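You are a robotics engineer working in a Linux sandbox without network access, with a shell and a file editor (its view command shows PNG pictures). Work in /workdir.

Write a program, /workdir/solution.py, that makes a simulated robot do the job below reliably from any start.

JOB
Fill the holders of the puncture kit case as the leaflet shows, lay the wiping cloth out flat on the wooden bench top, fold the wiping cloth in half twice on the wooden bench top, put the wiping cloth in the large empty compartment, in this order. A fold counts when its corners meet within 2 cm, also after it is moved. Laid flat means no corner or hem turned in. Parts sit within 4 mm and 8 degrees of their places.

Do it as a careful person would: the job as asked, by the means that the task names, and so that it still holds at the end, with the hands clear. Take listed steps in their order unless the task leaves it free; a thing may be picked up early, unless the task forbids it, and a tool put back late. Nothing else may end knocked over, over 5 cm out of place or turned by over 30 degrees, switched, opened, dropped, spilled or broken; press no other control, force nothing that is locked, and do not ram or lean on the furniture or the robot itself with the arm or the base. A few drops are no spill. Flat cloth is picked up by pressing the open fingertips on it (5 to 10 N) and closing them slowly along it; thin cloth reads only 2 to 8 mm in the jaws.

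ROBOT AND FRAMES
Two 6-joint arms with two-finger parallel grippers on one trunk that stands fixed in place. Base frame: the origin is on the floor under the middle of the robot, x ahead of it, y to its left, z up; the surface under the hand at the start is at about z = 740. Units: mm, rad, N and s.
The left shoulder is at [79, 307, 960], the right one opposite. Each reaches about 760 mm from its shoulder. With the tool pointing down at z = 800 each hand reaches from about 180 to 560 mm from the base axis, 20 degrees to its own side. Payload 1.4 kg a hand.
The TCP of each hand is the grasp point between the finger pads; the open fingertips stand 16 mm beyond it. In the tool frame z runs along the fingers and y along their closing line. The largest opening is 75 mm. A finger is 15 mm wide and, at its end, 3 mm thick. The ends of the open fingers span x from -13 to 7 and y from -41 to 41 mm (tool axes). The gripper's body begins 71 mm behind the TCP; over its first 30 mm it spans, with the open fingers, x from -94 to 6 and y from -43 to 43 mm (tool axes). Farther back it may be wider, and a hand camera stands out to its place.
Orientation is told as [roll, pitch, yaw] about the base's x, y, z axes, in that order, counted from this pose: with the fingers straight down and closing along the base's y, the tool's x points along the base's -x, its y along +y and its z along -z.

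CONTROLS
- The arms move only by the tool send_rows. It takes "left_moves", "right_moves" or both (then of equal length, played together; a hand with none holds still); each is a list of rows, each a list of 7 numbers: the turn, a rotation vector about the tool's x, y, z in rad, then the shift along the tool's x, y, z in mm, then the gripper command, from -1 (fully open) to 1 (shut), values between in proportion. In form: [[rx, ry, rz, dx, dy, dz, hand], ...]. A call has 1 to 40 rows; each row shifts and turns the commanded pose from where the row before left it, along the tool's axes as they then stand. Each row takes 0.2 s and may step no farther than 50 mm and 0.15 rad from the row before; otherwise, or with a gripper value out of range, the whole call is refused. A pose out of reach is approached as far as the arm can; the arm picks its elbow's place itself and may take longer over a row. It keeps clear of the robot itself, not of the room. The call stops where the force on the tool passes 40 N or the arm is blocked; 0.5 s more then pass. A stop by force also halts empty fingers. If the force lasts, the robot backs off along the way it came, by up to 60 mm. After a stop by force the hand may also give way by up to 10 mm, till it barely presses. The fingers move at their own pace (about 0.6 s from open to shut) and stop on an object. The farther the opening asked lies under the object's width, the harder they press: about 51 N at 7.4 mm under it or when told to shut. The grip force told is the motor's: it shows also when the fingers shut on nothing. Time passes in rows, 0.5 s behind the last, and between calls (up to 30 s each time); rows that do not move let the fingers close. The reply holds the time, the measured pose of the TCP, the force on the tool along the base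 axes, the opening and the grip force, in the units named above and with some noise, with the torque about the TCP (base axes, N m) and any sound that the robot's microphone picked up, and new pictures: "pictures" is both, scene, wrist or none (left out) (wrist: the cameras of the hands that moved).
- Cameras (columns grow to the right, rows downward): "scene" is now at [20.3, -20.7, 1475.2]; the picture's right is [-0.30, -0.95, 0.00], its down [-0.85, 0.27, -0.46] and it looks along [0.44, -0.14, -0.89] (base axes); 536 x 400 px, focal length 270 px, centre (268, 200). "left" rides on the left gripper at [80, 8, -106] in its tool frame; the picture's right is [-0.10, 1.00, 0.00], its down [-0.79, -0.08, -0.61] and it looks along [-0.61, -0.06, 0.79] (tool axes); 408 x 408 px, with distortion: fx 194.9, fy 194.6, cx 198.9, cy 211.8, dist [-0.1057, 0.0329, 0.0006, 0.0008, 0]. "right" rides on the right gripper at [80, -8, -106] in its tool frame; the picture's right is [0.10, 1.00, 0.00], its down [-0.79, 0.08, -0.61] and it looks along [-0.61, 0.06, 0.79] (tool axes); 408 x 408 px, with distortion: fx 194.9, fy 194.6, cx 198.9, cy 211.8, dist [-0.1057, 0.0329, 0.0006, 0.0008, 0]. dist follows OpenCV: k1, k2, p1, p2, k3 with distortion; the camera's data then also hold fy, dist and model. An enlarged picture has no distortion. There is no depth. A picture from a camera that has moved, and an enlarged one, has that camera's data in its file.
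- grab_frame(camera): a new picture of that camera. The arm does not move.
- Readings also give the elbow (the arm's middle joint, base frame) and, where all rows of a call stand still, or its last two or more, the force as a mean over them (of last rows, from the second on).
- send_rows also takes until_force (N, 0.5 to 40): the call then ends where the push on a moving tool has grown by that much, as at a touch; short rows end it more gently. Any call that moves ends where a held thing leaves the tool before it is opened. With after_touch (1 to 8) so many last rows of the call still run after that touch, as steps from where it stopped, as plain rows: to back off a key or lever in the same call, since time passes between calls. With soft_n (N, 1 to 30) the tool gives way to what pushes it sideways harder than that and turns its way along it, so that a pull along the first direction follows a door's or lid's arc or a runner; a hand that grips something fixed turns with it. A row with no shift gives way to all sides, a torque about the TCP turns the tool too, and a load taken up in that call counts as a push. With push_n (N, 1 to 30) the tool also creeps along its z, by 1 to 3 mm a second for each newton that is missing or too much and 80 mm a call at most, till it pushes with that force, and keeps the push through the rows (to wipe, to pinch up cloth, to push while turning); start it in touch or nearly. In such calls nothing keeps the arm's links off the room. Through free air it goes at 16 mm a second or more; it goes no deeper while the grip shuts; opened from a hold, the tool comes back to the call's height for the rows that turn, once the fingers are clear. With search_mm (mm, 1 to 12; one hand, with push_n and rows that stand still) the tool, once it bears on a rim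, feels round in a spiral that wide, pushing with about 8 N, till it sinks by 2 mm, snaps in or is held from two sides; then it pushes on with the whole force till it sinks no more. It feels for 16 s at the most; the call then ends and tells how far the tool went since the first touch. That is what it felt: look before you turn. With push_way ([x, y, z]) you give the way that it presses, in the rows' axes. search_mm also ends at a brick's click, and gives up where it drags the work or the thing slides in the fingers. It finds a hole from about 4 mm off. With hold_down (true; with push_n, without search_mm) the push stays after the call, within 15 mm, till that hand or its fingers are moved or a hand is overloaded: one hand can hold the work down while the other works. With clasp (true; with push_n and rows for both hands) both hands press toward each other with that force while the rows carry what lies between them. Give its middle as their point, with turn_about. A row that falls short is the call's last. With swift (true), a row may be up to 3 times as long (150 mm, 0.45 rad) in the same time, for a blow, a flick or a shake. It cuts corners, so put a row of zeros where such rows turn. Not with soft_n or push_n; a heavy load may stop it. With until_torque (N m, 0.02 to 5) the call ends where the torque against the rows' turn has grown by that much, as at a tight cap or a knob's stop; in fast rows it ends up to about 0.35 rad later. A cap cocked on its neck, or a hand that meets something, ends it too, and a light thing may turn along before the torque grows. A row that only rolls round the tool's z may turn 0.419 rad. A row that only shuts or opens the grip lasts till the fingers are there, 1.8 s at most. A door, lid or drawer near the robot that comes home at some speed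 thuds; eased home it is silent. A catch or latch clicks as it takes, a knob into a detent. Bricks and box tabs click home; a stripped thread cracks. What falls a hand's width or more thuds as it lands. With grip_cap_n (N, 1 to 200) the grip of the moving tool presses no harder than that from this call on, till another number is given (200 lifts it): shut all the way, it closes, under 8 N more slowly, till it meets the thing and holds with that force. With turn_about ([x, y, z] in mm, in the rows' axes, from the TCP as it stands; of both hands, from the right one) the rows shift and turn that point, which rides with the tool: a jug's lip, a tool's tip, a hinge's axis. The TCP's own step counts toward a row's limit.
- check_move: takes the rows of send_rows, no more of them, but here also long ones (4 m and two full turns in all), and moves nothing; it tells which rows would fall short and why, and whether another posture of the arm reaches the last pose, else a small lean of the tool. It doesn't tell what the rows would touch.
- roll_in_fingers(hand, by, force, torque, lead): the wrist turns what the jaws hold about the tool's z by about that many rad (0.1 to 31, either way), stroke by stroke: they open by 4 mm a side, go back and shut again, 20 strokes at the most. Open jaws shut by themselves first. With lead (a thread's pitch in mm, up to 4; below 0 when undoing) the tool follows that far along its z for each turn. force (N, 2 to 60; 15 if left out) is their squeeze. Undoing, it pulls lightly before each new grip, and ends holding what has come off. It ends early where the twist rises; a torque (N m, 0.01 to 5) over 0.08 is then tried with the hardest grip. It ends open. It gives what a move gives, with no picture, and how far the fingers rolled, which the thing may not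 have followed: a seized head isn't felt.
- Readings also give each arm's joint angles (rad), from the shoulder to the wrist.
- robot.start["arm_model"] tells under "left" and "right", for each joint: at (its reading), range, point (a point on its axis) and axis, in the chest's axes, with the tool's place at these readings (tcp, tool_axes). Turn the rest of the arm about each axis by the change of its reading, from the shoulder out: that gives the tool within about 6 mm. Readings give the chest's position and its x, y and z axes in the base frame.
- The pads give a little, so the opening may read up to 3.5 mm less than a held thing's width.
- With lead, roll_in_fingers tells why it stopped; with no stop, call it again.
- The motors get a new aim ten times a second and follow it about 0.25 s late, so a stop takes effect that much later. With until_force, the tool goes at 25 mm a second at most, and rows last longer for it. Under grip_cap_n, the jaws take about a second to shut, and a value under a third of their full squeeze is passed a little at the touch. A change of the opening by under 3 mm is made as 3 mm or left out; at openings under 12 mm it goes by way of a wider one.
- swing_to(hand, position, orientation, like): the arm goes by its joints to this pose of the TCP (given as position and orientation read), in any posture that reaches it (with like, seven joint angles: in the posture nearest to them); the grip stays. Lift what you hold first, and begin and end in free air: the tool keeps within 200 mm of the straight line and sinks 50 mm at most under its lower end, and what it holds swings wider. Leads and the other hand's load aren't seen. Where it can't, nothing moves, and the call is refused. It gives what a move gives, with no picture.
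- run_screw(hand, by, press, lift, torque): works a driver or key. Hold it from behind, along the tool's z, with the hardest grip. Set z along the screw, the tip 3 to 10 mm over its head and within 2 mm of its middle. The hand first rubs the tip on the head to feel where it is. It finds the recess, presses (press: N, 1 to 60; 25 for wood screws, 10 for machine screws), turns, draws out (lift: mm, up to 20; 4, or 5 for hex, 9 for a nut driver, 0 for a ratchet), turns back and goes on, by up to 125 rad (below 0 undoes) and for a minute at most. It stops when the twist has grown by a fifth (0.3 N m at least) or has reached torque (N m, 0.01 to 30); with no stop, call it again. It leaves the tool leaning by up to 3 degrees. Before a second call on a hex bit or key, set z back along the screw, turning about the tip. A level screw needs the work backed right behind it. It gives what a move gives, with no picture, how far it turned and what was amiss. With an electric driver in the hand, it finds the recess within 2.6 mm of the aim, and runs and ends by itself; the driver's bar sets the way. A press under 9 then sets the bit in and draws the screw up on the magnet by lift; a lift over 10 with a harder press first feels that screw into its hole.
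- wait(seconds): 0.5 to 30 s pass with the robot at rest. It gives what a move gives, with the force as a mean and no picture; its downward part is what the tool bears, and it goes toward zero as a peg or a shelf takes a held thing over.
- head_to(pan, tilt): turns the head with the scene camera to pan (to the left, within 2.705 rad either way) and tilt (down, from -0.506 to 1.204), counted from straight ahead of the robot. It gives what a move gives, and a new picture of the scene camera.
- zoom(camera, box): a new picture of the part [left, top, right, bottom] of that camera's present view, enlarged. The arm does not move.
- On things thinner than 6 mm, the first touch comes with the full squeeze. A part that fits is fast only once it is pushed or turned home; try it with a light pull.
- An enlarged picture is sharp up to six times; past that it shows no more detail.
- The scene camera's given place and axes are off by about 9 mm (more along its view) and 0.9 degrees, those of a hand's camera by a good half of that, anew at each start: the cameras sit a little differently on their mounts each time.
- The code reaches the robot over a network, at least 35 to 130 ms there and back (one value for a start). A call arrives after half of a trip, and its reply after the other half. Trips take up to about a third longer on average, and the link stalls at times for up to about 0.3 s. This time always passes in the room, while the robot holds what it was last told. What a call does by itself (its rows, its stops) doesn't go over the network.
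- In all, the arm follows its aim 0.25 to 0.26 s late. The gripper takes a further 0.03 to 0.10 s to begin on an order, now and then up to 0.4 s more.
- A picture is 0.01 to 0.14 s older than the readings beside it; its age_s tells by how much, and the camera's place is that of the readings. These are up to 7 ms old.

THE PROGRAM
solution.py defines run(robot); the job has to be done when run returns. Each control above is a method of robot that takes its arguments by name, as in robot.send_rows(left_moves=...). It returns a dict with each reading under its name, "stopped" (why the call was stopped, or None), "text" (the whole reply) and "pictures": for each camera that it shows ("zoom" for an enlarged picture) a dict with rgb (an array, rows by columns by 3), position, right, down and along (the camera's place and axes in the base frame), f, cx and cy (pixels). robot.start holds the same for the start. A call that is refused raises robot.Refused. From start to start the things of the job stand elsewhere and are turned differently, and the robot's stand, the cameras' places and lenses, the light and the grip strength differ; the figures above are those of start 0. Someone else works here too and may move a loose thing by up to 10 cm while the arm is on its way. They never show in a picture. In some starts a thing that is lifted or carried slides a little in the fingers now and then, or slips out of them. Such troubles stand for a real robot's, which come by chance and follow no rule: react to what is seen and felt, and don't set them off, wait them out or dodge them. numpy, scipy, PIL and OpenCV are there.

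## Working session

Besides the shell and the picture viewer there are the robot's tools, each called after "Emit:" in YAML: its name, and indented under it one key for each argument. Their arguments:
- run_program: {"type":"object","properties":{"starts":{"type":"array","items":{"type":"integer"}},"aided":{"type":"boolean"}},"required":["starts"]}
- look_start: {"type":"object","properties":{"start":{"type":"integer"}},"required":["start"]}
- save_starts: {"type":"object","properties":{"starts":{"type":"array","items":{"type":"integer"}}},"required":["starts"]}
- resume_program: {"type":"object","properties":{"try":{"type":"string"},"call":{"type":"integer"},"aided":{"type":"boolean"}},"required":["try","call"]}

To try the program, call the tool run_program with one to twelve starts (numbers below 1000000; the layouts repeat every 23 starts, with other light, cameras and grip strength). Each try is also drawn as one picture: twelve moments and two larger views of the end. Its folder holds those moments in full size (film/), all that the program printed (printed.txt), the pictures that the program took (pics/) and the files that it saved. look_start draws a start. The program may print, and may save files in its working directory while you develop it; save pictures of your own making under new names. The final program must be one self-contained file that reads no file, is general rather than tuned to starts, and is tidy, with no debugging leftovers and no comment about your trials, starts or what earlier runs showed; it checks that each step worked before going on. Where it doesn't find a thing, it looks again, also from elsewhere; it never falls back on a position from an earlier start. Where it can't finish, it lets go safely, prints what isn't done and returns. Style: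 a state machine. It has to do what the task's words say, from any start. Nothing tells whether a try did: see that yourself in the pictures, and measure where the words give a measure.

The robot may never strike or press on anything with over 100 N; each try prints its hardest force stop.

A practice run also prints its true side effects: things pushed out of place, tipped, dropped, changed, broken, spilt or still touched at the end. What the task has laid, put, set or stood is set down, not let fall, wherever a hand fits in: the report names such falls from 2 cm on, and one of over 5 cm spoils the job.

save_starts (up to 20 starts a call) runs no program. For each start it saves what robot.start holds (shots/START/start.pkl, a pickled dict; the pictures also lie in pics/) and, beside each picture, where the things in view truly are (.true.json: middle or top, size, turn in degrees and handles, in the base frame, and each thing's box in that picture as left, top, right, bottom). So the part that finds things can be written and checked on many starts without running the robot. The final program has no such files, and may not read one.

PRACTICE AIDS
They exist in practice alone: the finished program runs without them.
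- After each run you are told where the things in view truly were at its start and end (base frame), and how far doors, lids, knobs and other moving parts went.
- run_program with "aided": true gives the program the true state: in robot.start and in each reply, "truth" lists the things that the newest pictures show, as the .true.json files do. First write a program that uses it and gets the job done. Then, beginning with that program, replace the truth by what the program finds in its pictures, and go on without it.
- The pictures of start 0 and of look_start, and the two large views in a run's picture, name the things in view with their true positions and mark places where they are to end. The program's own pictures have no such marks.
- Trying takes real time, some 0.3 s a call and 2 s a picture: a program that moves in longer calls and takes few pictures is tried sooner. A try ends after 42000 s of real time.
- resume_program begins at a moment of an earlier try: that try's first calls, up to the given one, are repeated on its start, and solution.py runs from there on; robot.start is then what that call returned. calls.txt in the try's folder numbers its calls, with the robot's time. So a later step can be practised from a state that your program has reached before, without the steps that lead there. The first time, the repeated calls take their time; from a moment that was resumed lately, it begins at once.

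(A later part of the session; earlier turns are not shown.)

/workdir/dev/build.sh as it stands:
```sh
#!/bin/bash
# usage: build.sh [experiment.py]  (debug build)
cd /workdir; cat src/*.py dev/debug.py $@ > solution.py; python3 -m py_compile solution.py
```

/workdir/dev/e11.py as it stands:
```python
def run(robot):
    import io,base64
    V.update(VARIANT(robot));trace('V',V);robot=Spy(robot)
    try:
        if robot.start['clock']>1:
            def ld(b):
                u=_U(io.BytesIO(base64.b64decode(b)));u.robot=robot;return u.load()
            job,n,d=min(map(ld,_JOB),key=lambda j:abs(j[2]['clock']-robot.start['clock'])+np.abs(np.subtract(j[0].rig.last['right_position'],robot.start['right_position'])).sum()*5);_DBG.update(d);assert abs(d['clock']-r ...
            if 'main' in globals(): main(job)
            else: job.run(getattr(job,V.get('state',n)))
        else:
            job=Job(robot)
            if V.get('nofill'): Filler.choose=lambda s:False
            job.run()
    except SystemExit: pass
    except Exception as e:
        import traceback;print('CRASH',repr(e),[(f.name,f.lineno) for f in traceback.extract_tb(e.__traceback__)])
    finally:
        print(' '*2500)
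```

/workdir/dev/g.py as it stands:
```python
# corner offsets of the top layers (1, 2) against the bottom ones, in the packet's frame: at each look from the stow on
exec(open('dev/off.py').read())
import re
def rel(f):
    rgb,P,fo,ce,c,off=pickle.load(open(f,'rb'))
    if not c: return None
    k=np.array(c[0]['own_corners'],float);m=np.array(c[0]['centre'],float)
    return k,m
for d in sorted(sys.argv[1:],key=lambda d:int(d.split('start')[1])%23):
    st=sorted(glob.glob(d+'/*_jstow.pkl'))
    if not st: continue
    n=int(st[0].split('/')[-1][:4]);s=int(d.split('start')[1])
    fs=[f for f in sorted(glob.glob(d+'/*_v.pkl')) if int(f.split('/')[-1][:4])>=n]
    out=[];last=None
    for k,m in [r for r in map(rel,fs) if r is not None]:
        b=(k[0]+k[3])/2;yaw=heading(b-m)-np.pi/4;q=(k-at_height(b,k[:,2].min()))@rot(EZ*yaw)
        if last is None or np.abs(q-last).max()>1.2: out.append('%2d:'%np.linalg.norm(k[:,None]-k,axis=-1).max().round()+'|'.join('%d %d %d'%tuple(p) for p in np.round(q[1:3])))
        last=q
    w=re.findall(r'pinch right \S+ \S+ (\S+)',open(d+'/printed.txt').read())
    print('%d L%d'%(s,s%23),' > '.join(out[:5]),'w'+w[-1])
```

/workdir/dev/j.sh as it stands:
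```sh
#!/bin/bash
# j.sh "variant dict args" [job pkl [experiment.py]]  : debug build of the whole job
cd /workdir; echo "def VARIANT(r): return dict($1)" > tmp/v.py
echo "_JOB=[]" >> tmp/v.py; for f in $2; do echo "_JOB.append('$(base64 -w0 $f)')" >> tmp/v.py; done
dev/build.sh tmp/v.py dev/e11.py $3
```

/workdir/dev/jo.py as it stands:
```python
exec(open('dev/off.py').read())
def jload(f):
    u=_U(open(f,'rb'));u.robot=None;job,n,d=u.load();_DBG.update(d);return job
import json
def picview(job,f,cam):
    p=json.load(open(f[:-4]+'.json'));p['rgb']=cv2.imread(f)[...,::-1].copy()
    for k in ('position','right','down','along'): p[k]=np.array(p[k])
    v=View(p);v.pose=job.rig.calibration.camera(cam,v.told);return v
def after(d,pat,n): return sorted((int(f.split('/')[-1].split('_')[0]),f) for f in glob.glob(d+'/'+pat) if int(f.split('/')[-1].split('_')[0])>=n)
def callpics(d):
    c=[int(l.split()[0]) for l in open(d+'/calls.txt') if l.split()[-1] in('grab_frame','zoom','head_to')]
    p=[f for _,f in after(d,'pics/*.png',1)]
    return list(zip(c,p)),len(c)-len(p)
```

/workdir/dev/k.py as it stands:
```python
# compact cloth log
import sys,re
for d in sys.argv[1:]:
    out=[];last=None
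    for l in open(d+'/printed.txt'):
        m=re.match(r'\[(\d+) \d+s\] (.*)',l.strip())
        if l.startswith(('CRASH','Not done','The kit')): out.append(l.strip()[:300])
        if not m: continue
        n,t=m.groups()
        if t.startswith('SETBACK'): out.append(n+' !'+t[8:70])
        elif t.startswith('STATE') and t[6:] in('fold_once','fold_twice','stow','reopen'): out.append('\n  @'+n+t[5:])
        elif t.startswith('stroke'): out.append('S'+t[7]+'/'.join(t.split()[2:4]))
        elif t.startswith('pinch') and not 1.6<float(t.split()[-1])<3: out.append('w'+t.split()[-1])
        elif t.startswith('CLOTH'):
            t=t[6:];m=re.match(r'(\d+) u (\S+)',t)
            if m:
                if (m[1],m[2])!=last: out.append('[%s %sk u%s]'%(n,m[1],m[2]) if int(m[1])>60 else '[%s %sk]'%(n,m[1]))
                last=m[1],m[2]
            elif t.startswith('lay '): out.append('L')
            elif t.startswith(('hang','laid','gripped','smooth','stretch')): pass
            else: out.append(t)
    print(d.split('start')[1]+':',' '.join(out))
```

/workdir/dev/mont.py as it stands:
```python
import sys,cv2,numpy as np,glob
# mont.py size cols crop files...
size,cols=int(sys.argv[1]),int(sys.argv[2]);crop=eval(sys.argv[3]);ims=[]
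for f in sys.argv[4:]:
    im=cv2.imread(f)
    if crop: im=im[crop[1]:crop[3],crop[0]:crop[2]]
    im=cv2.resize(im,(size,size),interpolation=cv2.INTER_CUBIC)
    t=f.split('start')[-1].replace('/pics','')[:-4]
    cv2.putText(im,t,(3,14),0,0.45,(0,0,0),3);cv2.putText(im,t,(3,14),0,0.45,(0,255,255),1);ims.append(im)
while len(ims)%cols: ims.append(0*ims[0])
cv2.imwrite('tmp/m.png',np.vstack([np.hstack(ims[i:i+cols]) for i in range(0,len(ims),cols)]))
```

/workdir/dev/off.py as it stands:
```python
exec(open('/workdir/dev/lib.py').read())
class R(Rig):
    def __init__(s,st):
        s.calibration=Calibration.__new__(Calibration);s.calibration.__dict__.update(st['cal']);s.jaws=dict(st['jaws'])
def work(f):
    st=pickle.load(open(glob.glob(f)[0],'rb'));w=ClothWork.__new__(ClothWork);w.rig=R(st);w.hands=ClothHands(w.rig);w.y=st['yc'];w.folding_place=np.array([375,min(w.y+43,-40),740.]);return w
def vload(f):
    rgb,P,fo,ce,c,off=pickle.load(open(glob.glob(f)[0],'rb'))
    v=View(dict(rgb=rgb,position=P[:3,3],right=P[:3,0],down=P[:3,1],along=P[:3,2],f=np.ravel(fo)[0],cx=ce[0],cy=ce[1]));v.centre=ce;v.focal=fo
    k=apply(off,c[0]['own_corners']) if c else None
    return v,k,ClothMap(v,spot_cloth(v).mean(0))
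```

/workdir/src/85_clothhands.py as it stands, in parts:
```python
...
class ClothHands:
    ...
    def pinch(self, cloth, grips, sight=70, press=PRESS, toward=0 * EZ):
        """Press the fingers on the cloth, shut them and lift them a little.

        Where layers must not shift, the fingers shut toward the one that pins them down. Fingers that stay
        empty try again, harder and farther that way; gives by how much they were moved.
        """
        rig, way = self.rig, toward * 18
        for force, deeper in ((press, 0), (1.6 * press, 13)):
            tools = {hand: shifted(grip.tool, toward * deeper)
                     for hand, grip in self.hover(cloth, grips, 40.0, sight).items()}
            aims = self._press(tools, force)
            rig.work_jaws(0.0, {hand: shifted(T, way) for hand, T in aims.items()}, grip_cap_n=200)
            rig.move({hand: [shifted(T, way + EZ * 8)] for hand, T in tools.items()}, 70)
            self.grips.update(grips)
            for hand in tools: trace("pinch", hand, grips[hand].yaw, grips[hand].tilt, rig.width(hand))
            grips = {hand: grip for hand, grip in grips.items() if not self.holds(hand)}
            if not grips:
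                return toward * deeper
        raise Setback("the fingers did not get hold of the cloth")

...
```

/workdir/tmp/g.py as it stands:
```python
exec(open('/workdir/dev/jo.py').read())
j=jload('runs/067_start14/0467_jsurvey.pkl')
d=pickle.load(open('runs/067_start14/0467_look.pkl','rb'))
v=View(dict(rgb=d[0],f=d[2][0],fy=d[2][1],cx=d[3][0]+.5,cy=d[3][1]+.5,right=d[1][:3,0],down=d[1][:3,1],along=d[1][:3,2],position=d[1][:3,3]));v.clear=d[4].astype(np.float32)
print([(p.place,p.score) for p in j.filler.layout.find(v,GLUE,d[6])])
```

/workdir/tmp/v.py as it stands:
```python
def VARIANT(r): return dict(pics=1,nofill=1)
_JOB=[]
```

Emit:
run_program:
  starts: [116,117,120,126,129,134,140,145]
  aided: true

```text
start 116: the program ran to its end; ended at 349 s after 249 calls; force stops 0; side effects: none; picture: runs/104_start116/film.png
truly, at the start (base frame, mm): puncture kit case middle [389.0, -122.0, 751.0], turned 118.0 degrees; tyre lever middle [337.0, 268.0, 755.0], turned -74.0 degrees; tyre lever middle [330.0, 153.0, 755.0], turned -90.0 degrees; gas cartridge middle [330.0, 197.0, 760.0], turned -90.0 degrees; gas cartridge middle [330.0, 107.0, 760.0], turned -90.0 degrees; patch tin middle [200.0, 114.0, 760.0], turned -90.0 degrees; spoke key middle [200.0, 184.0, 757.0], turned -90.0 degrees; glue bottle middle [225.0, 242.0, 775.0], turned -52.0 degrees; wiping cloth middle [610.0, 237.0, 761.0], its own corners [[646.0, 266.0, 741.0], [678.0, 196.0, 741.0], [530.0, 184.0, 741.0], [574.0, 355.0, 741.0]], 32% lying open; wooden bench top top [540.0, -250.0, 740.0], turned -90.0 degrees; large empty compartment top [304.0, -167.0, 744.0], turned 118.0 degrees; puncture parts board middle [270.0, 175.0, 746.0], turned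 -90.0 degrees
truly, at the end (base frame, mm): puncture kit case middle [395.0, -116.0, 751.0], turned 120.0 degrees; tyre lever middle [337.0, 268.0, 755.0], turned -74.0 degrees; tyre lever middle [330.0, 153.0, 755.0], turned -90.0 degrees; gas cartridge middle [330.0, 197.0, 760.0], turned -90.0 degrees; gas cartridge middle [330.0, 107.0, 760.0], turned -90.0 degrees; patch tin middle [200.0, 114.0, 760.0], turned -90.0 degrees; spoke key middle [200.0, 184.0, 757.0], turned -90.0 degrees; glue bottle middle [225.0, 242.0, 775.0], turned -52.0 degrees; wiping cloth middle [311.0, -151.0, 748.0], its own corners [[335.0, -63.0, 748.0], [335.0, -69.0, 757.0], [345.0, -70.0, 760.0], [340.0, -66.0, 745.0]], 27% lying open; wooden bench top top [540.0, -250.0, 740.0], turned -90.0 degrees; large empty compartment top [312.0, -164.0, 744.0], turned 120.0 degrees; puncture parts board middle [270.0, 175.0, 746.0], turned -90.0 degrees

start 117: the program ran to its end; ended at 283 s after 226 calls; force stops 0; side effects: none; picture: runs/104_start117/film.png
truly, at the start (base frame, mm): puncture kit case middle [339.0, -52.0, 751.0], turned -91.0 degrees; tyre lever middle [395.0, 105.0, 755.0], turned -90.0 degrees; tyre lever middle [330.0, 153.0, 755.0], turned -90.0 degrees; gas cartridge middle [330.0, 197.0, 760.0], turned -90.0 degrees; gas cartridge middle [284.0, 100.0, 760.0], turned -61.0 degrees; patch tin middle [349.0, 258.0, 760.0], turned -45.0 degrees; spoke key middle [248.0, 238.0, 757.0], turned 10.0 degrees; glue bottle middle [182.0, 129.0, 775.0], turned -170.0 degrees; wiping cloth middle [555.0, 296.0, 757.0], its own corners [[578.0, 324.0, 744.0], [626.0, 273.0, 741.0], [494.0, 244.0, 741.0], [462.0, 387.0, 739.0]],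 27% lying open; wooden bench top top [540.0, -250.0, 740.0], turned -90.0 degrees; large empty compartment top [435.0, -54.0, 744.0], turned -91.0 degrees; puncture parts board middle [270.0, 175.0, 746.0], turned -90.0 degrees
truly, at the end (base frame, mm): puncture kit case middle [346.0, -51.0, 751.0], turned -92.0 degrees; tyre lever middle [395.0, 105.0, 755.0], turned -90.0 degrees; tyre lever middle [330.0, 153.0, 755.0], turned -90.0 degrees; gas cartridge middle [330.0, 197.0, 760.0], turned -90.0 degrees; gas cartridge middle [284.0, 100.0, 760.0], turned -60.0 degrees; patch tin middle [349.0, 258.0, 760.0], turned -45.0 degrees; spoke key middle [248.0, 238.0, 757.0], turned 10.0 degrees; glue bottle middle [182.0, 129.0, 775.0], turned -170.0 degrees; wiping cloth middle [442.0, -50.0, 748.0], its own corners [[507.0, 13.0, 747.0], [501.0, 13.0, 757.0], [508.0, 9.0, 760.0], [505.0, 10.0, 745.0]], 26% lying open; wooden bench top top [540.0, -250.0, 740.0], turned -90.0 degrees; large empty compartment top [442.0, -54.0, 744.0], turned -92.0 degrees; puncture parts board middle [270.0, 175.0, 746.0], turned -90.0 degrees

start 120: the program ran to its end; ended at 277 s after 215 calls; force stops 0; side effects: none; picture: runs/104_start120/film.png
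truly, at the start (base frame, mm): puncture kit case middle [438.0, -147.0, 751.0], turned -87.0 degrees; tyre lever middle [327.0, 201.0, 755.0], turned -78.0 degrees; tyre lever middle [369.0, 103.0, 755.0], turned -94.0 degrees; gas cartridge middle [371.0, 147.0, 760.0], turned -94.0 degrees; gas cartridge middle [366.0, 57.0, 760.0], turned -94.0 degrees; patch tin middle [254.0, 51.0, 760.0], turned -81.0 degrees; spoke key middle [264.0, 117.0, 757.0], turned 52.0 degrees; glue bottle middle [227.0, 219.0, 775.0], turned 13.0 degrees; wiping cloth middle [609.0, 244.0, 756.0], its own corners [[634.0, 284.0, 741.0], [673.0, 223.0, 741.0], [537.0, 170.0, 741.0], [514.0, 338.0, 734.0]], 28% lying open; wooden bench top top [590.0, -300.0, 740.0], turned -90.0 degrees; large empty compartment top [533.0, -142.0, 744.0], turned -87.0 degrees; puncture parts board middle [310.0, 129.0, 746.0], turned -94.0 degrees
truly, at the end (base frame, mm): puncture kit case middle [440.0, -151.0, 751.0], turned -88.0 degrees; tyre lever middle [327.0, 201.0, 755.0], turned -78.0 degrees; tyre lever middle [369.0, 103.0, 755.0], turned -94.0 degrees; gas cartridge middle [371.0, 147.0, 760.0], turned -94.0 degrees; gas cartridge middle [366.0, 57.0, 760.0], turned -94.0 degrees; patch tin middle [254.0, 51.0, 760.0], turned -81.0 degrees; spoke key middle [264.0, 117.0, 757.0], turned 52.0 degrees; glue bottle middle [227.0, 219.0, 775.0], turned 13.0 degrees; wiping cloth middle [536.0, -134.0, 748.0], its own corners [[596.0, -62.0, 747.0], [593.0, -65.0, 758.0], [607.0, -78.0, 753.0], [594.0, -65.0, 745.0]], 27% lying open; wooden bench top top [590.0, -300.0, 740.0], turned -90.0 degrees; large empty compartment top [536.0, -147.0, 744.0], turned -88.0 degrees; puncture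 parts board middle [310.0, 129.0, 746.0], turned -94.0 degrees

start 126: the program ran to its end; ended at 283 s after 221 calls; force stops 0; side effects: none; picture: runs/104_start126/film.png
truly, at the start (base frame, mm): puncture kit case middle [453.0, -28.0, 751.0], turned -99.0 degrees; tyre lever middle [367.0, 325.0, 754.0], turned -34.0 degrees; tyre lever middle [385.0, 202.0, 755.0], turned -93.0 degrees; gas cartridge middle [387.0, 245.0, 760.0], turned -93.0 degrees; gas cartridge middle [383.0, 155.0, 760.0], turned -93.0 degrees; patch tin middle [268.0, 177.0, 760.0], turned 42.0 degrees; spoke key middle [289.0, 240.0, 757.0], turned 93.0 degrees; glue bottle middle [291.0, 293.0, 775.0], turned -9.0 degrees; wiping cloth middle [601.0, 311.0, 757.0], its own corners [[632.0, 347.0, 745.0], [666.0, 295.0, 741.0], [518.0, 282.0, 741.0], [532.0, 416.0, 741.0]], 28% lying open; wooden bench top top [590.0, -200.0, 740.0], turned -90.0 degrees; large empty compartment top [547.0, -44.0, 744.0], turned -99.0 degrees; puncture parts board middle [326.0, 226.0, 746.0], turned -93.0 degrees
truly, at the end (base frame, mm): puncture kit case middle [454.0, -21.0, 751.0], turned -99.0 degrees; tyre lever middle [367.0, 325.0, 754.0], turned -34.0 degrees; tyre lever middle [385.0, 202.0, 755.0], turned -93.0 degrees; gas cartridge middle [387.0, 245.0, 760.0], turned -93.0 degrees; gas cartridge middle [383.0, 155.0, 760.0], turned -93.0 degrees; patch tin middle [268.0, 177.0, 760.0], turned 42.0 degrees; spoke key middle [289.0, 240.0, 757.0], turned 93.0 degrees; glue bottle middle [291.0, 293.0, 775.0], turned -9.0 degrees; wiping cloth middle [528.0, -29.0, 748.0], its own corners [[598.0, 29.0, 747.0], [597.0, 23.0, 756.0], [602.0, 19.0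, 759.0], [600.0, 21.0, 745.0]], 26% lying open; wooden bench top top [590.0, -200.0, 740.0], turned -90.0 degrees; large empty compartment top [549.0, -36.0, 744.0], turned -99.0 degrees; puncture parts board middle [326.0, 226.0, 746.0], turned -93.0 degrees

start 129: the program ran to its end; ended at 311 s after 237 calls; force stops 0; side effects: none; picture: runs/104_start129/film.png
truly, at the start (base frame, mm): puncture kit case middle [474.0, -106.0, 751.0], turned -79.0 degrees; tyre lever middle [464.0, 243.0, 755.0], turned -94.0 degrees; tyre lever middle [458.0, 154.0, 755.0], turned -94.0 degrees; gas cartridge middle [427.0, 200.0, 760.0], turned 79.0 degrees; gas cartridge middle [455.0, 108.0, 760.0], turned -94.0 degrees; patch tin middle [362.0, 126.0, 760.0], turned 83.0 degrees; spoke key middle [330.0, 193.0, 757.0], turned -94.0 degrees; glue bottle middle [318.0, 270.0, 775.0], turned 12.0 degrees; wiping cloth middle [653.0, 198.0, 759.0], its own corners [[687.0, 237.0, 744.0], [715.0, 177.0, 741.0], [569.0, 144.0, 741.0], [565.0, 292.0, 741.0]], 27% lying open; large empty compartment top [568.0, -87.0, 744.0], turned -79.0 degrees; torch middle [489.0, 744.0, 970.0], turned 1.0 degrees; puncture parts board middle [399.0, 179.0, 746.0], turned -94.0 degrees
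truly, at the end (base frame, mm): puncture kit case middle [461.0, -104.0, 751.0], turned -76.0 degrees; tyre lever middle [464.0, 243.0, 755.0], turned -94.0 degrees; tyre lever middle [458.0, 154.0, 755.0], turned -94.0 degrees; gas cartridge middle [427.0, 200.0, 760.0], turned 79.0 degrees; gas cartridge middle [455.0, 108.0, 760.0], turned -94.0 degrees; patch tin middle [362.0, 126.0, 760.0], turned 83.0 degrees; spoke key middle [330.0, 193.0, 757.0], turned -94.0 degrees; glue bottle middle [318.0, 270.0, 775.0], turned 12.0 degrees; wiping cloth middle [558.0, -71.0, 748.0], its own corners [[603.0, 8.0, 747.0], [600.0, -2.0, 761.0], [604.0, 3.0, 767.0], [602.0, 5.0, 745.0]], 26% lying open; wooden bench top top [640.0, -250.0, 740.0], turned -90.0 degrees; large empty compartment top [554.0, -81.0, 744.0], turned -76.0 degrees; puncture parts board middle [399.0, 179.0, 746.0], turned -94.0 degrees

start 134: the program ran to its end; ended at 280 s after 200 calls; force stops 0; side effects: none; picture: runs/104_start134/film.png
truly, at the start (base frame, mm): puncture kit case middle [405.0, -140.0, 751.0], turned -102.0 degrees; tyre lever middle [398.0, 186.0, 755.0], turned -89.0 degrees; tyre lever middle [399.0, 96.0, 755.0], turned -89.0 degrees; gas cartridge middle [398.0, 139.0, 760.0], turned -89.0 degrees; gas cartridge middle [399.0, 49.0, 760.0], turned -89.0 degrees; patch tin middle [279.0, 52.0, 760.0], turned 15.0 degrees; spoke key middle [268.0, 125.0, 757.0], turned -89.0 degrees; glue bottle middle [298.0, 195.0, 775.0], turned -83.0 degrees; wiping cloth middle [598.0, 155.0, 759.0], its own corners [[633.0, 175.0, 741.0], [656.0, 104.0, 741.0], [521.0, 88.0, 744.0], [564.0, 282.0, 741.0]], 30% lying open; wooden bench top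 top [590.0, -300.0, 740.0], turned -90.0 degrees; large empty compartment top [499.0, -160.0, 744.0], turned -102.0 degrees; puncture parts board middle [339.0, 117.0, 746.0], turned -89.0 degrees
truly, at the end (base frame, mm): puncture kit case middle [405.0, -140.0, 751.0], turned -102.0 degrees; tyre lever middle [398.0, 186.0, 755.0], turned -89.0 degrees; tyre lever middle [399.0, 96.0, 755.0], turned -89.0 degrees; gas cartridge middle [398.0, 139.0, 760.0], turned -89.0 degrees; gas cartridge middle [399.0, 49.0, 760.0], turned -89.0 degrees; patch tin middle [279.0, 52.0, 760.0], turned 15.0 degrees; spoke key middle [268.0, 125.0, 757.0], turned -89.0 degrees; glue bottle middle [298.0, 195.0, 775.0], turned -83.0 degrees; wiping cloth middle [505.0, -156.0, 748.0], its own corners [[582.0, -106.0, 747.0], [584.0, -121.0, 755.0], [589.0, -118.0, 758.0], [580.0, -109.0, 745.0]], 26% lying open; wooden bench top top [590.0, -300.0, 740.0], turned -90.0 degrees; large empty compartment top [499.0, -160.0, 744.0], turned -102.0 degrees; puncture parts board middle [339.0, 117.0, 746.0], turned -89.0 degrees

start 140: the program ran to its end; ended at 295 s after 224 calls; force stops 0; side effects: none; picture: runs/104_start140/film.png
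truly, at the start (base frame, mm): puncture kit case middle [339.0, -52.0, 751.0], turned -91.0 degrees; tyre lever middle [395.0, 105.0, 755.0], turned -90.0 degrees; tyre lever middle [330.0, 153.0, 755.0], turned -90.0 degrees; gas cartridge middle [330.0, 197.0, 760.0], turned -90.0 degrees; gas cartridge middle [284.0, 100.0, 760.0], turned -61.0 degrees; patch tin middle [349.0, 258.0, 760.0], turned -45.0 degrees; spoke key middle [248.0, 238.0, 757.0], turned 10.0 degrees; glue bottle middle [182.0, 129.0, 775.0], turned -170.0 degrees; wiping cloth middle [555.0, 296.0, 757.0], its own corners [[578.0, 324.0, 744.0], [626.0, 273.0, 741.0], [494.0, 244.0, 741.0], [462.0, 387.0, 739.0]], 27% lying open; wooden bench top top [540.0, -250.0, 740.0], turned -90.0 degrees; large empty compartment top [435.0, -54.0, 744.0], turned -91.0 degrees; puncture parts board middle [270.0, 175.0, 746.0], turned -90.0 degrees
truly, at the end (base frame, mm): puncture kit case middle [344.0, -55.0, 751.0], turned -92.0 degrees; tyre lever middle [395.0, 105.0, 755.0], turned -90.0 degrees; tyre lever middle [330.0, 153.0, 755.0], turned -90.0 degrees; gas cartridge middle [330.0, 197.0, 760.0], turned -90.0 degrees; gas cartridge middle [284.0, 100.0, 760.0], turned -61.0 degrees; patch tin middle [349.0, 258.0, 760.0], turned -45.0 degrees; spoke key middle [248.0, 238.0, 757.0], turned 10.0 degrees; glue bottle middle [182.0, 129.0, 775.0], turned -170.0 degrees; wiping cloth middle [442.0, -48.0, 748.0], its own corners [[501.0, 17.0, 747.0], [508.0, 10.0, 754.0], [515.0, 9.0, 757.0], [506.0, 10.0, 745.0]], 27% lying open; wooden bench top top [540.0, -250.0, 740.0], turned -90.0 degrees; large empty compartment top [440.0, -58.0, 744.0], turned -92.0 degrees; puncture parts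 board middle [270.0, 175.0, 746.0], turned -90.0 degrees

start 145: the program ran to its end; ended at 272 s after 210 calls; force stops 0; side effects: none; picture: runs/104_start145/film.png
truly, at the start (base frame, mm): puncture kit case middle [450.0, -86.0, 751.0], turned -94.0 degrees; tyre lever middle [369.0, 239.0, 755.0], turned -90.0 degrees; tyre lever middle [370.0, 149.0, 755.0], turned -90.0 degrees; gas cartridge middle [370.0, 193.0, 760.0], turned -90.0 degrees; gas cartridge middle [370.0, 103.0, 760.0], turned -90.0 degrees; patch tin middle [240.0, 110.0, 760.0], turned -90.0 degrees; spoke key middle [240.0, 180.0, 757.0], turned -90.0 degrees; glue bottle middle [265.0, 233.0, 775.0], turned 167.0 degrees; wiping cloth middle [622.0, 235.0, 752.0], its own corners [[654.0, 244.0, 743.0], [671.0, 186.0, 741.0], [503.0, 199.0, 743.0], [598.0, 364.0, 742.0]], 33% lying open; wooden bench top top [590.0, -250.0, 740.0], turned -90.0 degrees; large empty compartment top [546.0, -92.0, 744.0], turned -94.0 degrees; puncture parts board middle [310.0, 171.0, 746.0], turned -90.0 degrees
truly, at the end (base frame, mm): puncture kit case middle [455.0, -89.0, 751.0], turned -95.0 degrees; tyre lever middle [369.0, 239.0, 755.0], turned -90.0 degrees; tyre lever middle [370.0, 149.0, 755.0], turned -90.0 degrees; gas cartridge middle [370.0, 193.0, 760.0], turned -90.0 degrees; gas cartridge middle [370.0, 103.0, 760.0], turned -90.0 degrees; patch tin middle [240.0, 110.0, 760.0], turned -90.0 degrees; spoke key middle [240.0, 180.0, 757.0], turned -90.0 degrees; glue bottle middle [265.0, 233.0, 775.0], turned 167.0 degrees; wiping cloth middle [557.0, -90.0, 748.0], its own corners [[619.0, -20.0, 750.0], [628.0, -40.0, 752.0], [632.0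, -43.0, 752.0], [625.0, -29.0, 745.0]], 26% lying open; wooden bench top top [590.0, -250.0, 740.0], turned -90.0 degrees; large empty compartment top [551.0, -97.0, 744.0], turned -95.0 degrees; puncture parts board middle [310.0, 171.0, 746.0], turned -90.0 degrees
```

```bash
cd /workdir && python3 dev/g.py runs/104*; python3 dev/k.py runs/104* | grep -v "^[0-9]" | cut -c1-200 | grep "once\|stow" ; python3 dev/mont.py 300 4 None $(for d in runs/104*; do ls $d/*hand*.png | tail -1; done)
```

```text
116 L1 19:-5 8 11|3 6 15 > 17:-5 -3 12|4 -7 16 w3.5
117 L2 16:-3 8 10|5 5 13 > 15:-5 1 12|2 -2 15 w3.2
140 L2 19:5 5 8|11 7 12 > 20:6 -2 9|13 -4 12 w5.9
120 L5 14:0 7 8|4 7 10 > 20:-2 -1 13|10 -16 8 w8.2
145 L7 18:6 0 5|13 1 7 > 26:6 -16 7|9 -19 7 w8.6
126 L11 18:-1 5 9|5 5 13 > 17:-1 -4 11|5 -7 14 > 16:-2 -2 11|4 -6 14 w3.2
129 L14 22:-5 6 15|2 8 20 > 22:-5 -8 16|0 -4 22 w3.1
134 L19 18:1 5 9|6 9 13 > 19:6 -13 10|10 -9 13 w7.2
  @159 fold_once [190 38k] pairs 0 -3 -11|8 -10 -5 sides 137 280 138 274 
  @208 stow gap 19 -4 1 2|-5 5 12|3 2 16|5 -8 1 w3.5 [229 19k] gap 17 -4 4 8|-4 -2 17|6 -2 21|2 1 5 sides 133 138 149 137 in 82 -2 -9 2 Not done: filling the holders.
  @135 fold_once [167 37k] pairs -1 -4 -3|-3 -3 -2 sides 134 276 143 267 
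  @185 stow gap 15 1 -2 2|-4 5 11|4 1 14|-1 -5 1 w3.2 [206 17k] gap 15 2 2 7|-4 2 17|3 -2 20|0 -1 5 sides 140 118 138 142 in 76 -3 4 0 [225 18k] Not done: filling the holders.
  @123 fold_once [126 74k u0.9] [156 37k] pairs -2 -5 -1|-2 -2 -4 sides 134 277 142 270 
  @174 stow gap 14 -1 -1 3|-1 4 9|3 3 11|-2 -5 1 w8.2 gap 20 -1 6 7|-4 3 18|9 -11 13|-3 3 5 sides 136 126 149 144 in 84 0 13 2 [214 19k] Not done: filling the holders.
  @122 fold_once [159 37k] pairs -2 -15 -7|9 -13 -3 sides 135 291 139 260 
  @177 stow gap 17 -6 5 1|-2 3 10|4 2 14|3 -10 1 w3.2 [200 18k] gap 17 -3 7 7|-2 -1 16|3 -4 19|1 -1 5 sides 134 136 147 133 in 81 -4 11 2 [220 17k] Not done: filling the holders.
  @145 fold_once [148 74k u1.3] [177 38k] pairs -2 -6 -1|-4 0 -3 sides 135 271 142 278 
  @195 stow gap 21 2 -3 3|-4 3 16|3 4 21|0 -4 1 w3.1 [215 18k] gap 22 1 4 7|-2 -6 21|2 -1 27|-1 2 5 sides 144 115 129 147 in 76 1 6 0 [236 19k] Not done: filling the holders.
  @108 fold_once [140 37k] pairs -2 -10 -2|-2 -3 -4 sides 136 279 140 267 
  @158 stow gap 18 -1 -1 2|-1 1 10|4 5 14|-2 -6 1 w7.2 [179 18k] gap 18 -2 8 8|0 -8 15|5 -5 18|-4 5 5 sides 154 117 125 145 in 84 6 6 0 [199 19k] Not done: filling the holders.
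  @134 fold_once [165 38k] pairs 2 -9 -9|7 -11 -1 sides 134 281 140 276 
  @183 stow gap 19 -8 2 1|1 2 9|7 4 13|1 -9 1 w5.9 [204 19k] gap 19 -7 5 7|1 -1 14|8 -3 17|-2 -2 5 sides 143 126 144 139 in 81 0 10 2 Not done: filling the holders.
  @120 fold_once [151 38k] pairs -2 -10 -3|8 -10 -5 sides 135 283 138 273 
  @169 stow gap 17 -9 4 3|2 0 6|8 2 8|0 -6 1 w8.6 [189 19k] gap 26 -7 13 10|3 -7 12|6 -10 12|-1 4 5 sides 136 136 145 141 in 83 4 10 2 [209 20k] Not done: filling the holders.
ls: cannot access 'runs/104_start116/*hand*.png': No such file or directory
ls: cannot access 'runs/104_start117/*hand*.png': No such file or directory
ls: cannot access 'runs/104_start120/*hand*.png': No such file or directory
ls: cannot access 'runs/104_start126/*hand*.png': No such file or directory
ls: cannot access 'runs/104_start129/*hand*.png': No such file or directory
ls: cannot access 'runs/104_start134/*hand*.png': No such file or directory
ls: cannot access 'runs/104_start140/*hand*.png': No such file or directory
ls: cannot access 'runs/104_start145/*hand*.png': No such file or directory
Traceback (most recent call last):
  File "/workdir/dev/mont.py", line 11, in <module>
    cv2.imwrite('tmp/m.png',np.vstack([np.hstack(ims[i:i+cols]) for i in range(0,len(ims),cols)]))
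                            ~~~~~~~~~^^^^^^^^^^^^^^^^^^^^^^^^^^^^^^^^^^^^^^^^^^^^^^^^^^^^^^^^^^^^
ValueError: need at least one array to concatenate
```

View /workdir/tmp/m.png

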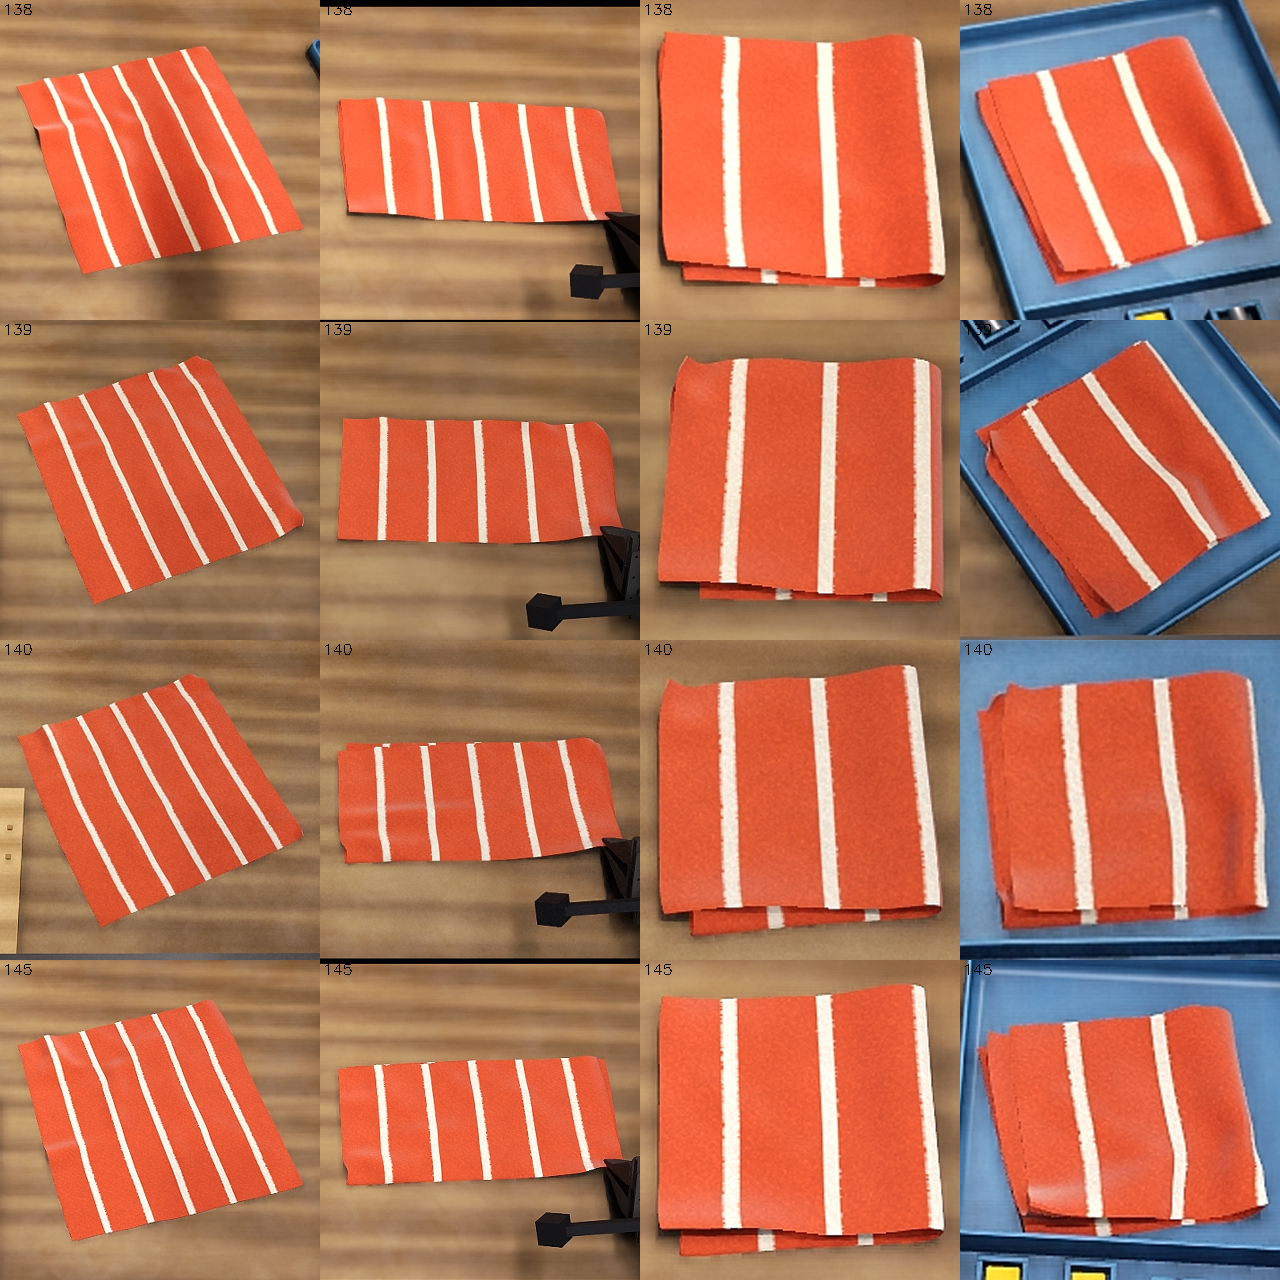

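```bash
cd /workdir && cat dev/p1f.py; python3 dev/p1f.py runs/10[014]* 2>&1 | cut -c1-170; grep -n "def snap" -A4 dev/debug.py
```

```text
# fold-1 pinch readings
import sys,re,numpy as np
def arr(s): return np.array(s.split(),float)
for d in sys.argv[1:]:
    t=open(d+'/printed.txt').read()
    if 'STATE fold_once' not in t: continue
    t=t.split('STATE fold_once')[1].split('STATE fold_twice')[0]
    sh=re.findall(r'shift_in \[(.*?)\]',t)
    lr=re.findall(r"lag right \[(.*?)\] \[(.*?)\] \[(.*?)\]",t)
    i=[k for k,l in enumerate(lr) if 'grip' in l[2]]
    if not i: continue
    i=i[0];p=re.findall(r'pinch right (.*)',t);pr=re.findall(r'pairs (.*)',t)
    print(d[5:].ljust(13),np.round(arr(sh[0])[:2]),np.round(arr(sh[1]),1),np.round(arr(lr[i-1][0])[[0,3,4,5]],1),np.round(arr(lr[i][0])[[0,3,4,5]],1),p[0],pr[:1])
100_start101  [-1.  5.] [ 0.6  1.8  0.3 -1.5] [ -3.   -3.9  12.2 -19.9] [ -3.   -1.6  12.8 -22.3] -1.22 0.0 2.1 ['-7 -1 -2|-45 -2 -2']
100_start103  [-0.  3.] [ 5.   0.1  0.2 -1.8] [ -3.8   8.   18.7 -21.8] [ -4.   10.8  19.6 -25.6] -1.31 -0.16 2.2 ['-5 -5 -3|-9 -3 -2']
100_start106  [1. 2.] [ 0.   1.4  0.1 -1. ] [ -3.2   9.9  14.4 -19.7] [ -3.   10.   13.  -19.8] -1.3 -0.16 2.2 ['-13 -7 -8|-21 0 -2']
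100_start109  [-0.  2.] [-1.1  0.8  0.4 -2.2] [ -3.    3.5  13.6 -15.2] [ -3.1   3.7  13.8 -17.2] -1.45 0.0 2.2 ['-15 -7 -9|-37 -9 -6']
100_start110  [-1. -0.] [ 0.2 -0.9  0.4 -0.3] [ -2.6  -1.2  11.5 -14.5] [ -3.2   1.9  12.6 -16.7] -1.55 0.0 2.0 ['9 33 6|-13 -23 1']
100_start111  [-0.  2.] [-1.2  2.1  0.3 -2.6] [ -3.2  -1.4  15.  -17.2] [ -3.   -1.4  14.3 -17.3] -1.29 0.0 2.8 ['-5 -12 -7|-27 -8 -5']
100_start112  [-2.  5.] [ 0.4  1.5  0.5 -2.3] [ -3.1  -3.8  13.3 -17.8] [ -2.7  -3.3  12.3 -17.7] -1.28 0.0 2.2 ['-19 -5 -3|-15 -1 -4']
100_start113  [-2.  3.] [ 0.5  0.2  0.4 -1.3] [ -3.1  -1.8  14.6 -16.7] [ -2.8  -1.1  12.4 -16.4] -1.33 0.0 2.2 ['-4 -12 -5|-14 -2 -4']
100_start114  [-0.  2.] [-0.4  2.   0.3 -2.4] [ -3.6   8.4  16.8 -20.7] [ -3.4   9.3  15.6 -20.7] -1.28 -0.08 2.0 ['-15 -13 -2|-15 -7 -2']
100_start93   [-1.  2.] [ 6.2  4.2  0.4 -0.6] [ -4.2   2.1  17.  -20.2] [ -3.4   3.4  11.7 -19.8] -1.27 0.0 1.8 ['-18 -8 -28|-21 4 -2']
100_start94   [-0.  2.] [-2.  -0.1  0.8 -1.2] [ -3.    3.   13.2 -15. ] [ -3.    5.   12.6 -17. ] -1.25 -0.08 2.1 ['-18 -7 -7|-14 -4 -2']
100_start97   [-1.  2.] [ 1.2  2.   0.  -1.5] [ -3.2   0.   13.3 -14.8] [ -2.9   0.1  11.9 -14.9] -1.4 0.0 2.2 ['-4 -12 -2|-42 -12 -5']
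101_start115  [-1.  4.] [-0.3  0.2  0.3 -1.8] [ -3.1  -2.2  12.7 -18.2] [ -2.6  -1.7  11.  -18. ] -1.39 0.0 2.1 ['-2 -7 -2|-11 1 -3']
101_start116  [-0.  1.] [ 0.8  2.8  0.3 -1. ] [ -3.4   1.8  13.5 -18.6] [ -2.8   3.3  10.8 -18.4] -1.33 0.0 2.1 ['-3 -7 -8|-14 -1 -2']
101_start117  [-2.  2.] [-4.9 -0.4  0.9 -2.6] [ -3.2   0.5  14.  -13.3] [ -2.4   1.   10.8 -12.8] -1.17 0.0 2.0 ['-10 -6 -7|-14 -3 0']
101_start120  [-1.  2.] [ 0.1  0.9  0.3 -1.5] [ -3.3  -1.   12.9 -18.3] [ -3.   -1.   12.  -17.8] -1.3 0.0 2.0 ['-7 -11 -2|-43 -10 -5']
101_start124  [-2.  4.] [ 0.7  0.9  0.3 -1.3] [ -3.   -2.   12.6 -17.8] [ -2.4  -1.   10.4 -17.7] -1.35 0.0 2.1 ['-12 -7 0|-11 -5 -3']
101_start126  [-1.  1.] [ 3.1 -1.8  0.1 -2.1] [ -3.1   7.1  16.2 -13.3] [ -3.    9.7  15.  -15.4] -1.36 -0.16 2.2 ['-6 -6 -5|-22 -7 -5']
101_start127  [-1.  1.] [ 0.5  2.1 -0.  -1.8] [ -3.    1.8  13.1 -13. ] [ -2.4   3.   10.6 -12.9] -1.36 0.0 2.5 ['-12 -13 -7|-15 -2 -4']
101_start129  [1. 2.] [-1.5  0.3  0.2  0.9] [ -3.    5.5  13.  -17.9] [ -2.9   5.3  12.3 -18.1] -1.34 -0.08 2.0 ['-18 -5 -7|-6 0 -4']
101_start133  [-2.  1.] [ 0.8 -0.4  0.3 -0.6] [ -3.1  -1.6  12.2 -18. ] [ -2.9  -0.3  11.5 -20.2] -1.37 0.0 2.0 ['-10 -7 -5|-14 -2 -4']
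101_start134  [-1.  3.] [-2.2  1.6  0.4 -2.2] [ -3.2   1.4  15.2 -17.1] [ -2.7   1.9  12.  -16.8] -1.36 0.0 2.1 ['-7 -13 -7|-35 -12 -5']
101_start136  [-3.  3.] [-1.6  0.6  0.4 -2.7] [ -3.1  -1.7  14.1 -16.1] [ -2.9  -0.6  13.5 -18.6] -1.26 0.0 2.2 ['-9 -15 -8|-15 -2 -6']
101_start137  [-1.  2.] [-0.6  2.1  0.3 -2. ] [ -3.7   6.3  17.9 -21.5] [ -3.3   6.7  14.9 -21.4] -1.36 0.0 2.6 ['-19 -12 -1|-9 -5 -1']
104_start116  [-0.  1.] [-3.5  0.3  0.3  0.5] [ -3.9   0.2  14.  -25.8] [ -3.4   2.   12.8 -25.8] -1.24 0.0 2.1 ['-20 -2 -4|-27 -9 -5']
104_start117  [-1.  1.] [-4.2 -0.7  0.8 -3. ] [ -2.4   5.5  11.  -13.1] [ -2.2   5.4   9.6 -13.1] -1.25 -0.16 2.0 ['-9 -2 -5|-18 -4 -1']
104_start120  [-1.  1.] [ 0.6  1.   0.3 -1.7] [ -3.2  -0.4  13.8 -18. ] [ -2.7   1.1  12.1 -19.8] -1.32 0.0 2.0 ['-7 -9 -3|-43 -12 -6']
104_start126  [-1.  2.] [ 6.5  1.4  0.2 -1.9] [ -3.8   7.3  18.5 -22.4] [ -3.8   9.2  19.5 -26.4] -1.33 -0.16 2.2 ['-7 -8 -2|-4 -12 -11']
104_start129  [0. 1.] [-1.4  0.2  0.5  0.5] [ -3.2   3.8  12.1 -20.3] [ -3.1   5.8  12.9 -22.9] -1.24 -0.08 2.0 ['-13 -5 -6|-12 -1 -2']
104_start134  [-1.  3.] [-1.6  1.3  0.4 -2.1] [ -3.3   1.8  15.  -16.8] [ -2.4   2.7  11.5 -16.1] -1.41 0.0 2.7 ['-5 -14 -7|-29 -7 -3']
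104_start140  [-3.  2.] [-4.7 -0.4  0.8 -2.7] [ -3.4   0.6  14.4 -16.6] [ -3.    1.7  12.6 -16.3] -1.18 0.0 2.1 ['-7 -15 -7|4 -11 -11']
104_start145  [-1.  1.] [-0.2  0.6  0.4 -1.6] [ -3.2   2.8  14.4 -18.6] [ -3.3   2.7  14.6 -18.6] -1.34 0.0 2.1 ['-11 -12 -1|-10 -12 -6']
10:def snap(name, rgb):
11-    cv2.imwrite('%04d_%s.jpg' % (_DBG['n'], name), np.ascontiguousarray(np.clip(rgb, 0, 255).astype(np.uint8)[..., ::-1]))
12-def thing(n):
13-    return [t for t in _DBG['truth'] or [] if t['name'] == n]
14-def true_cloth(tag=''):
```

```bash
cd /workdir && sed -i 's/(1.6 \* press, 13))/(1.6 * press, 8))/' src/85*.py && python3 dev/mont.py 260 4 None $(for d in runs/104*; do ls $d/*hand*.jpg | tail -1; done) && dev/j.sh "pics=1,nofill=1,D=15,stop='restore'" && echo ok
```

```text
ok
```

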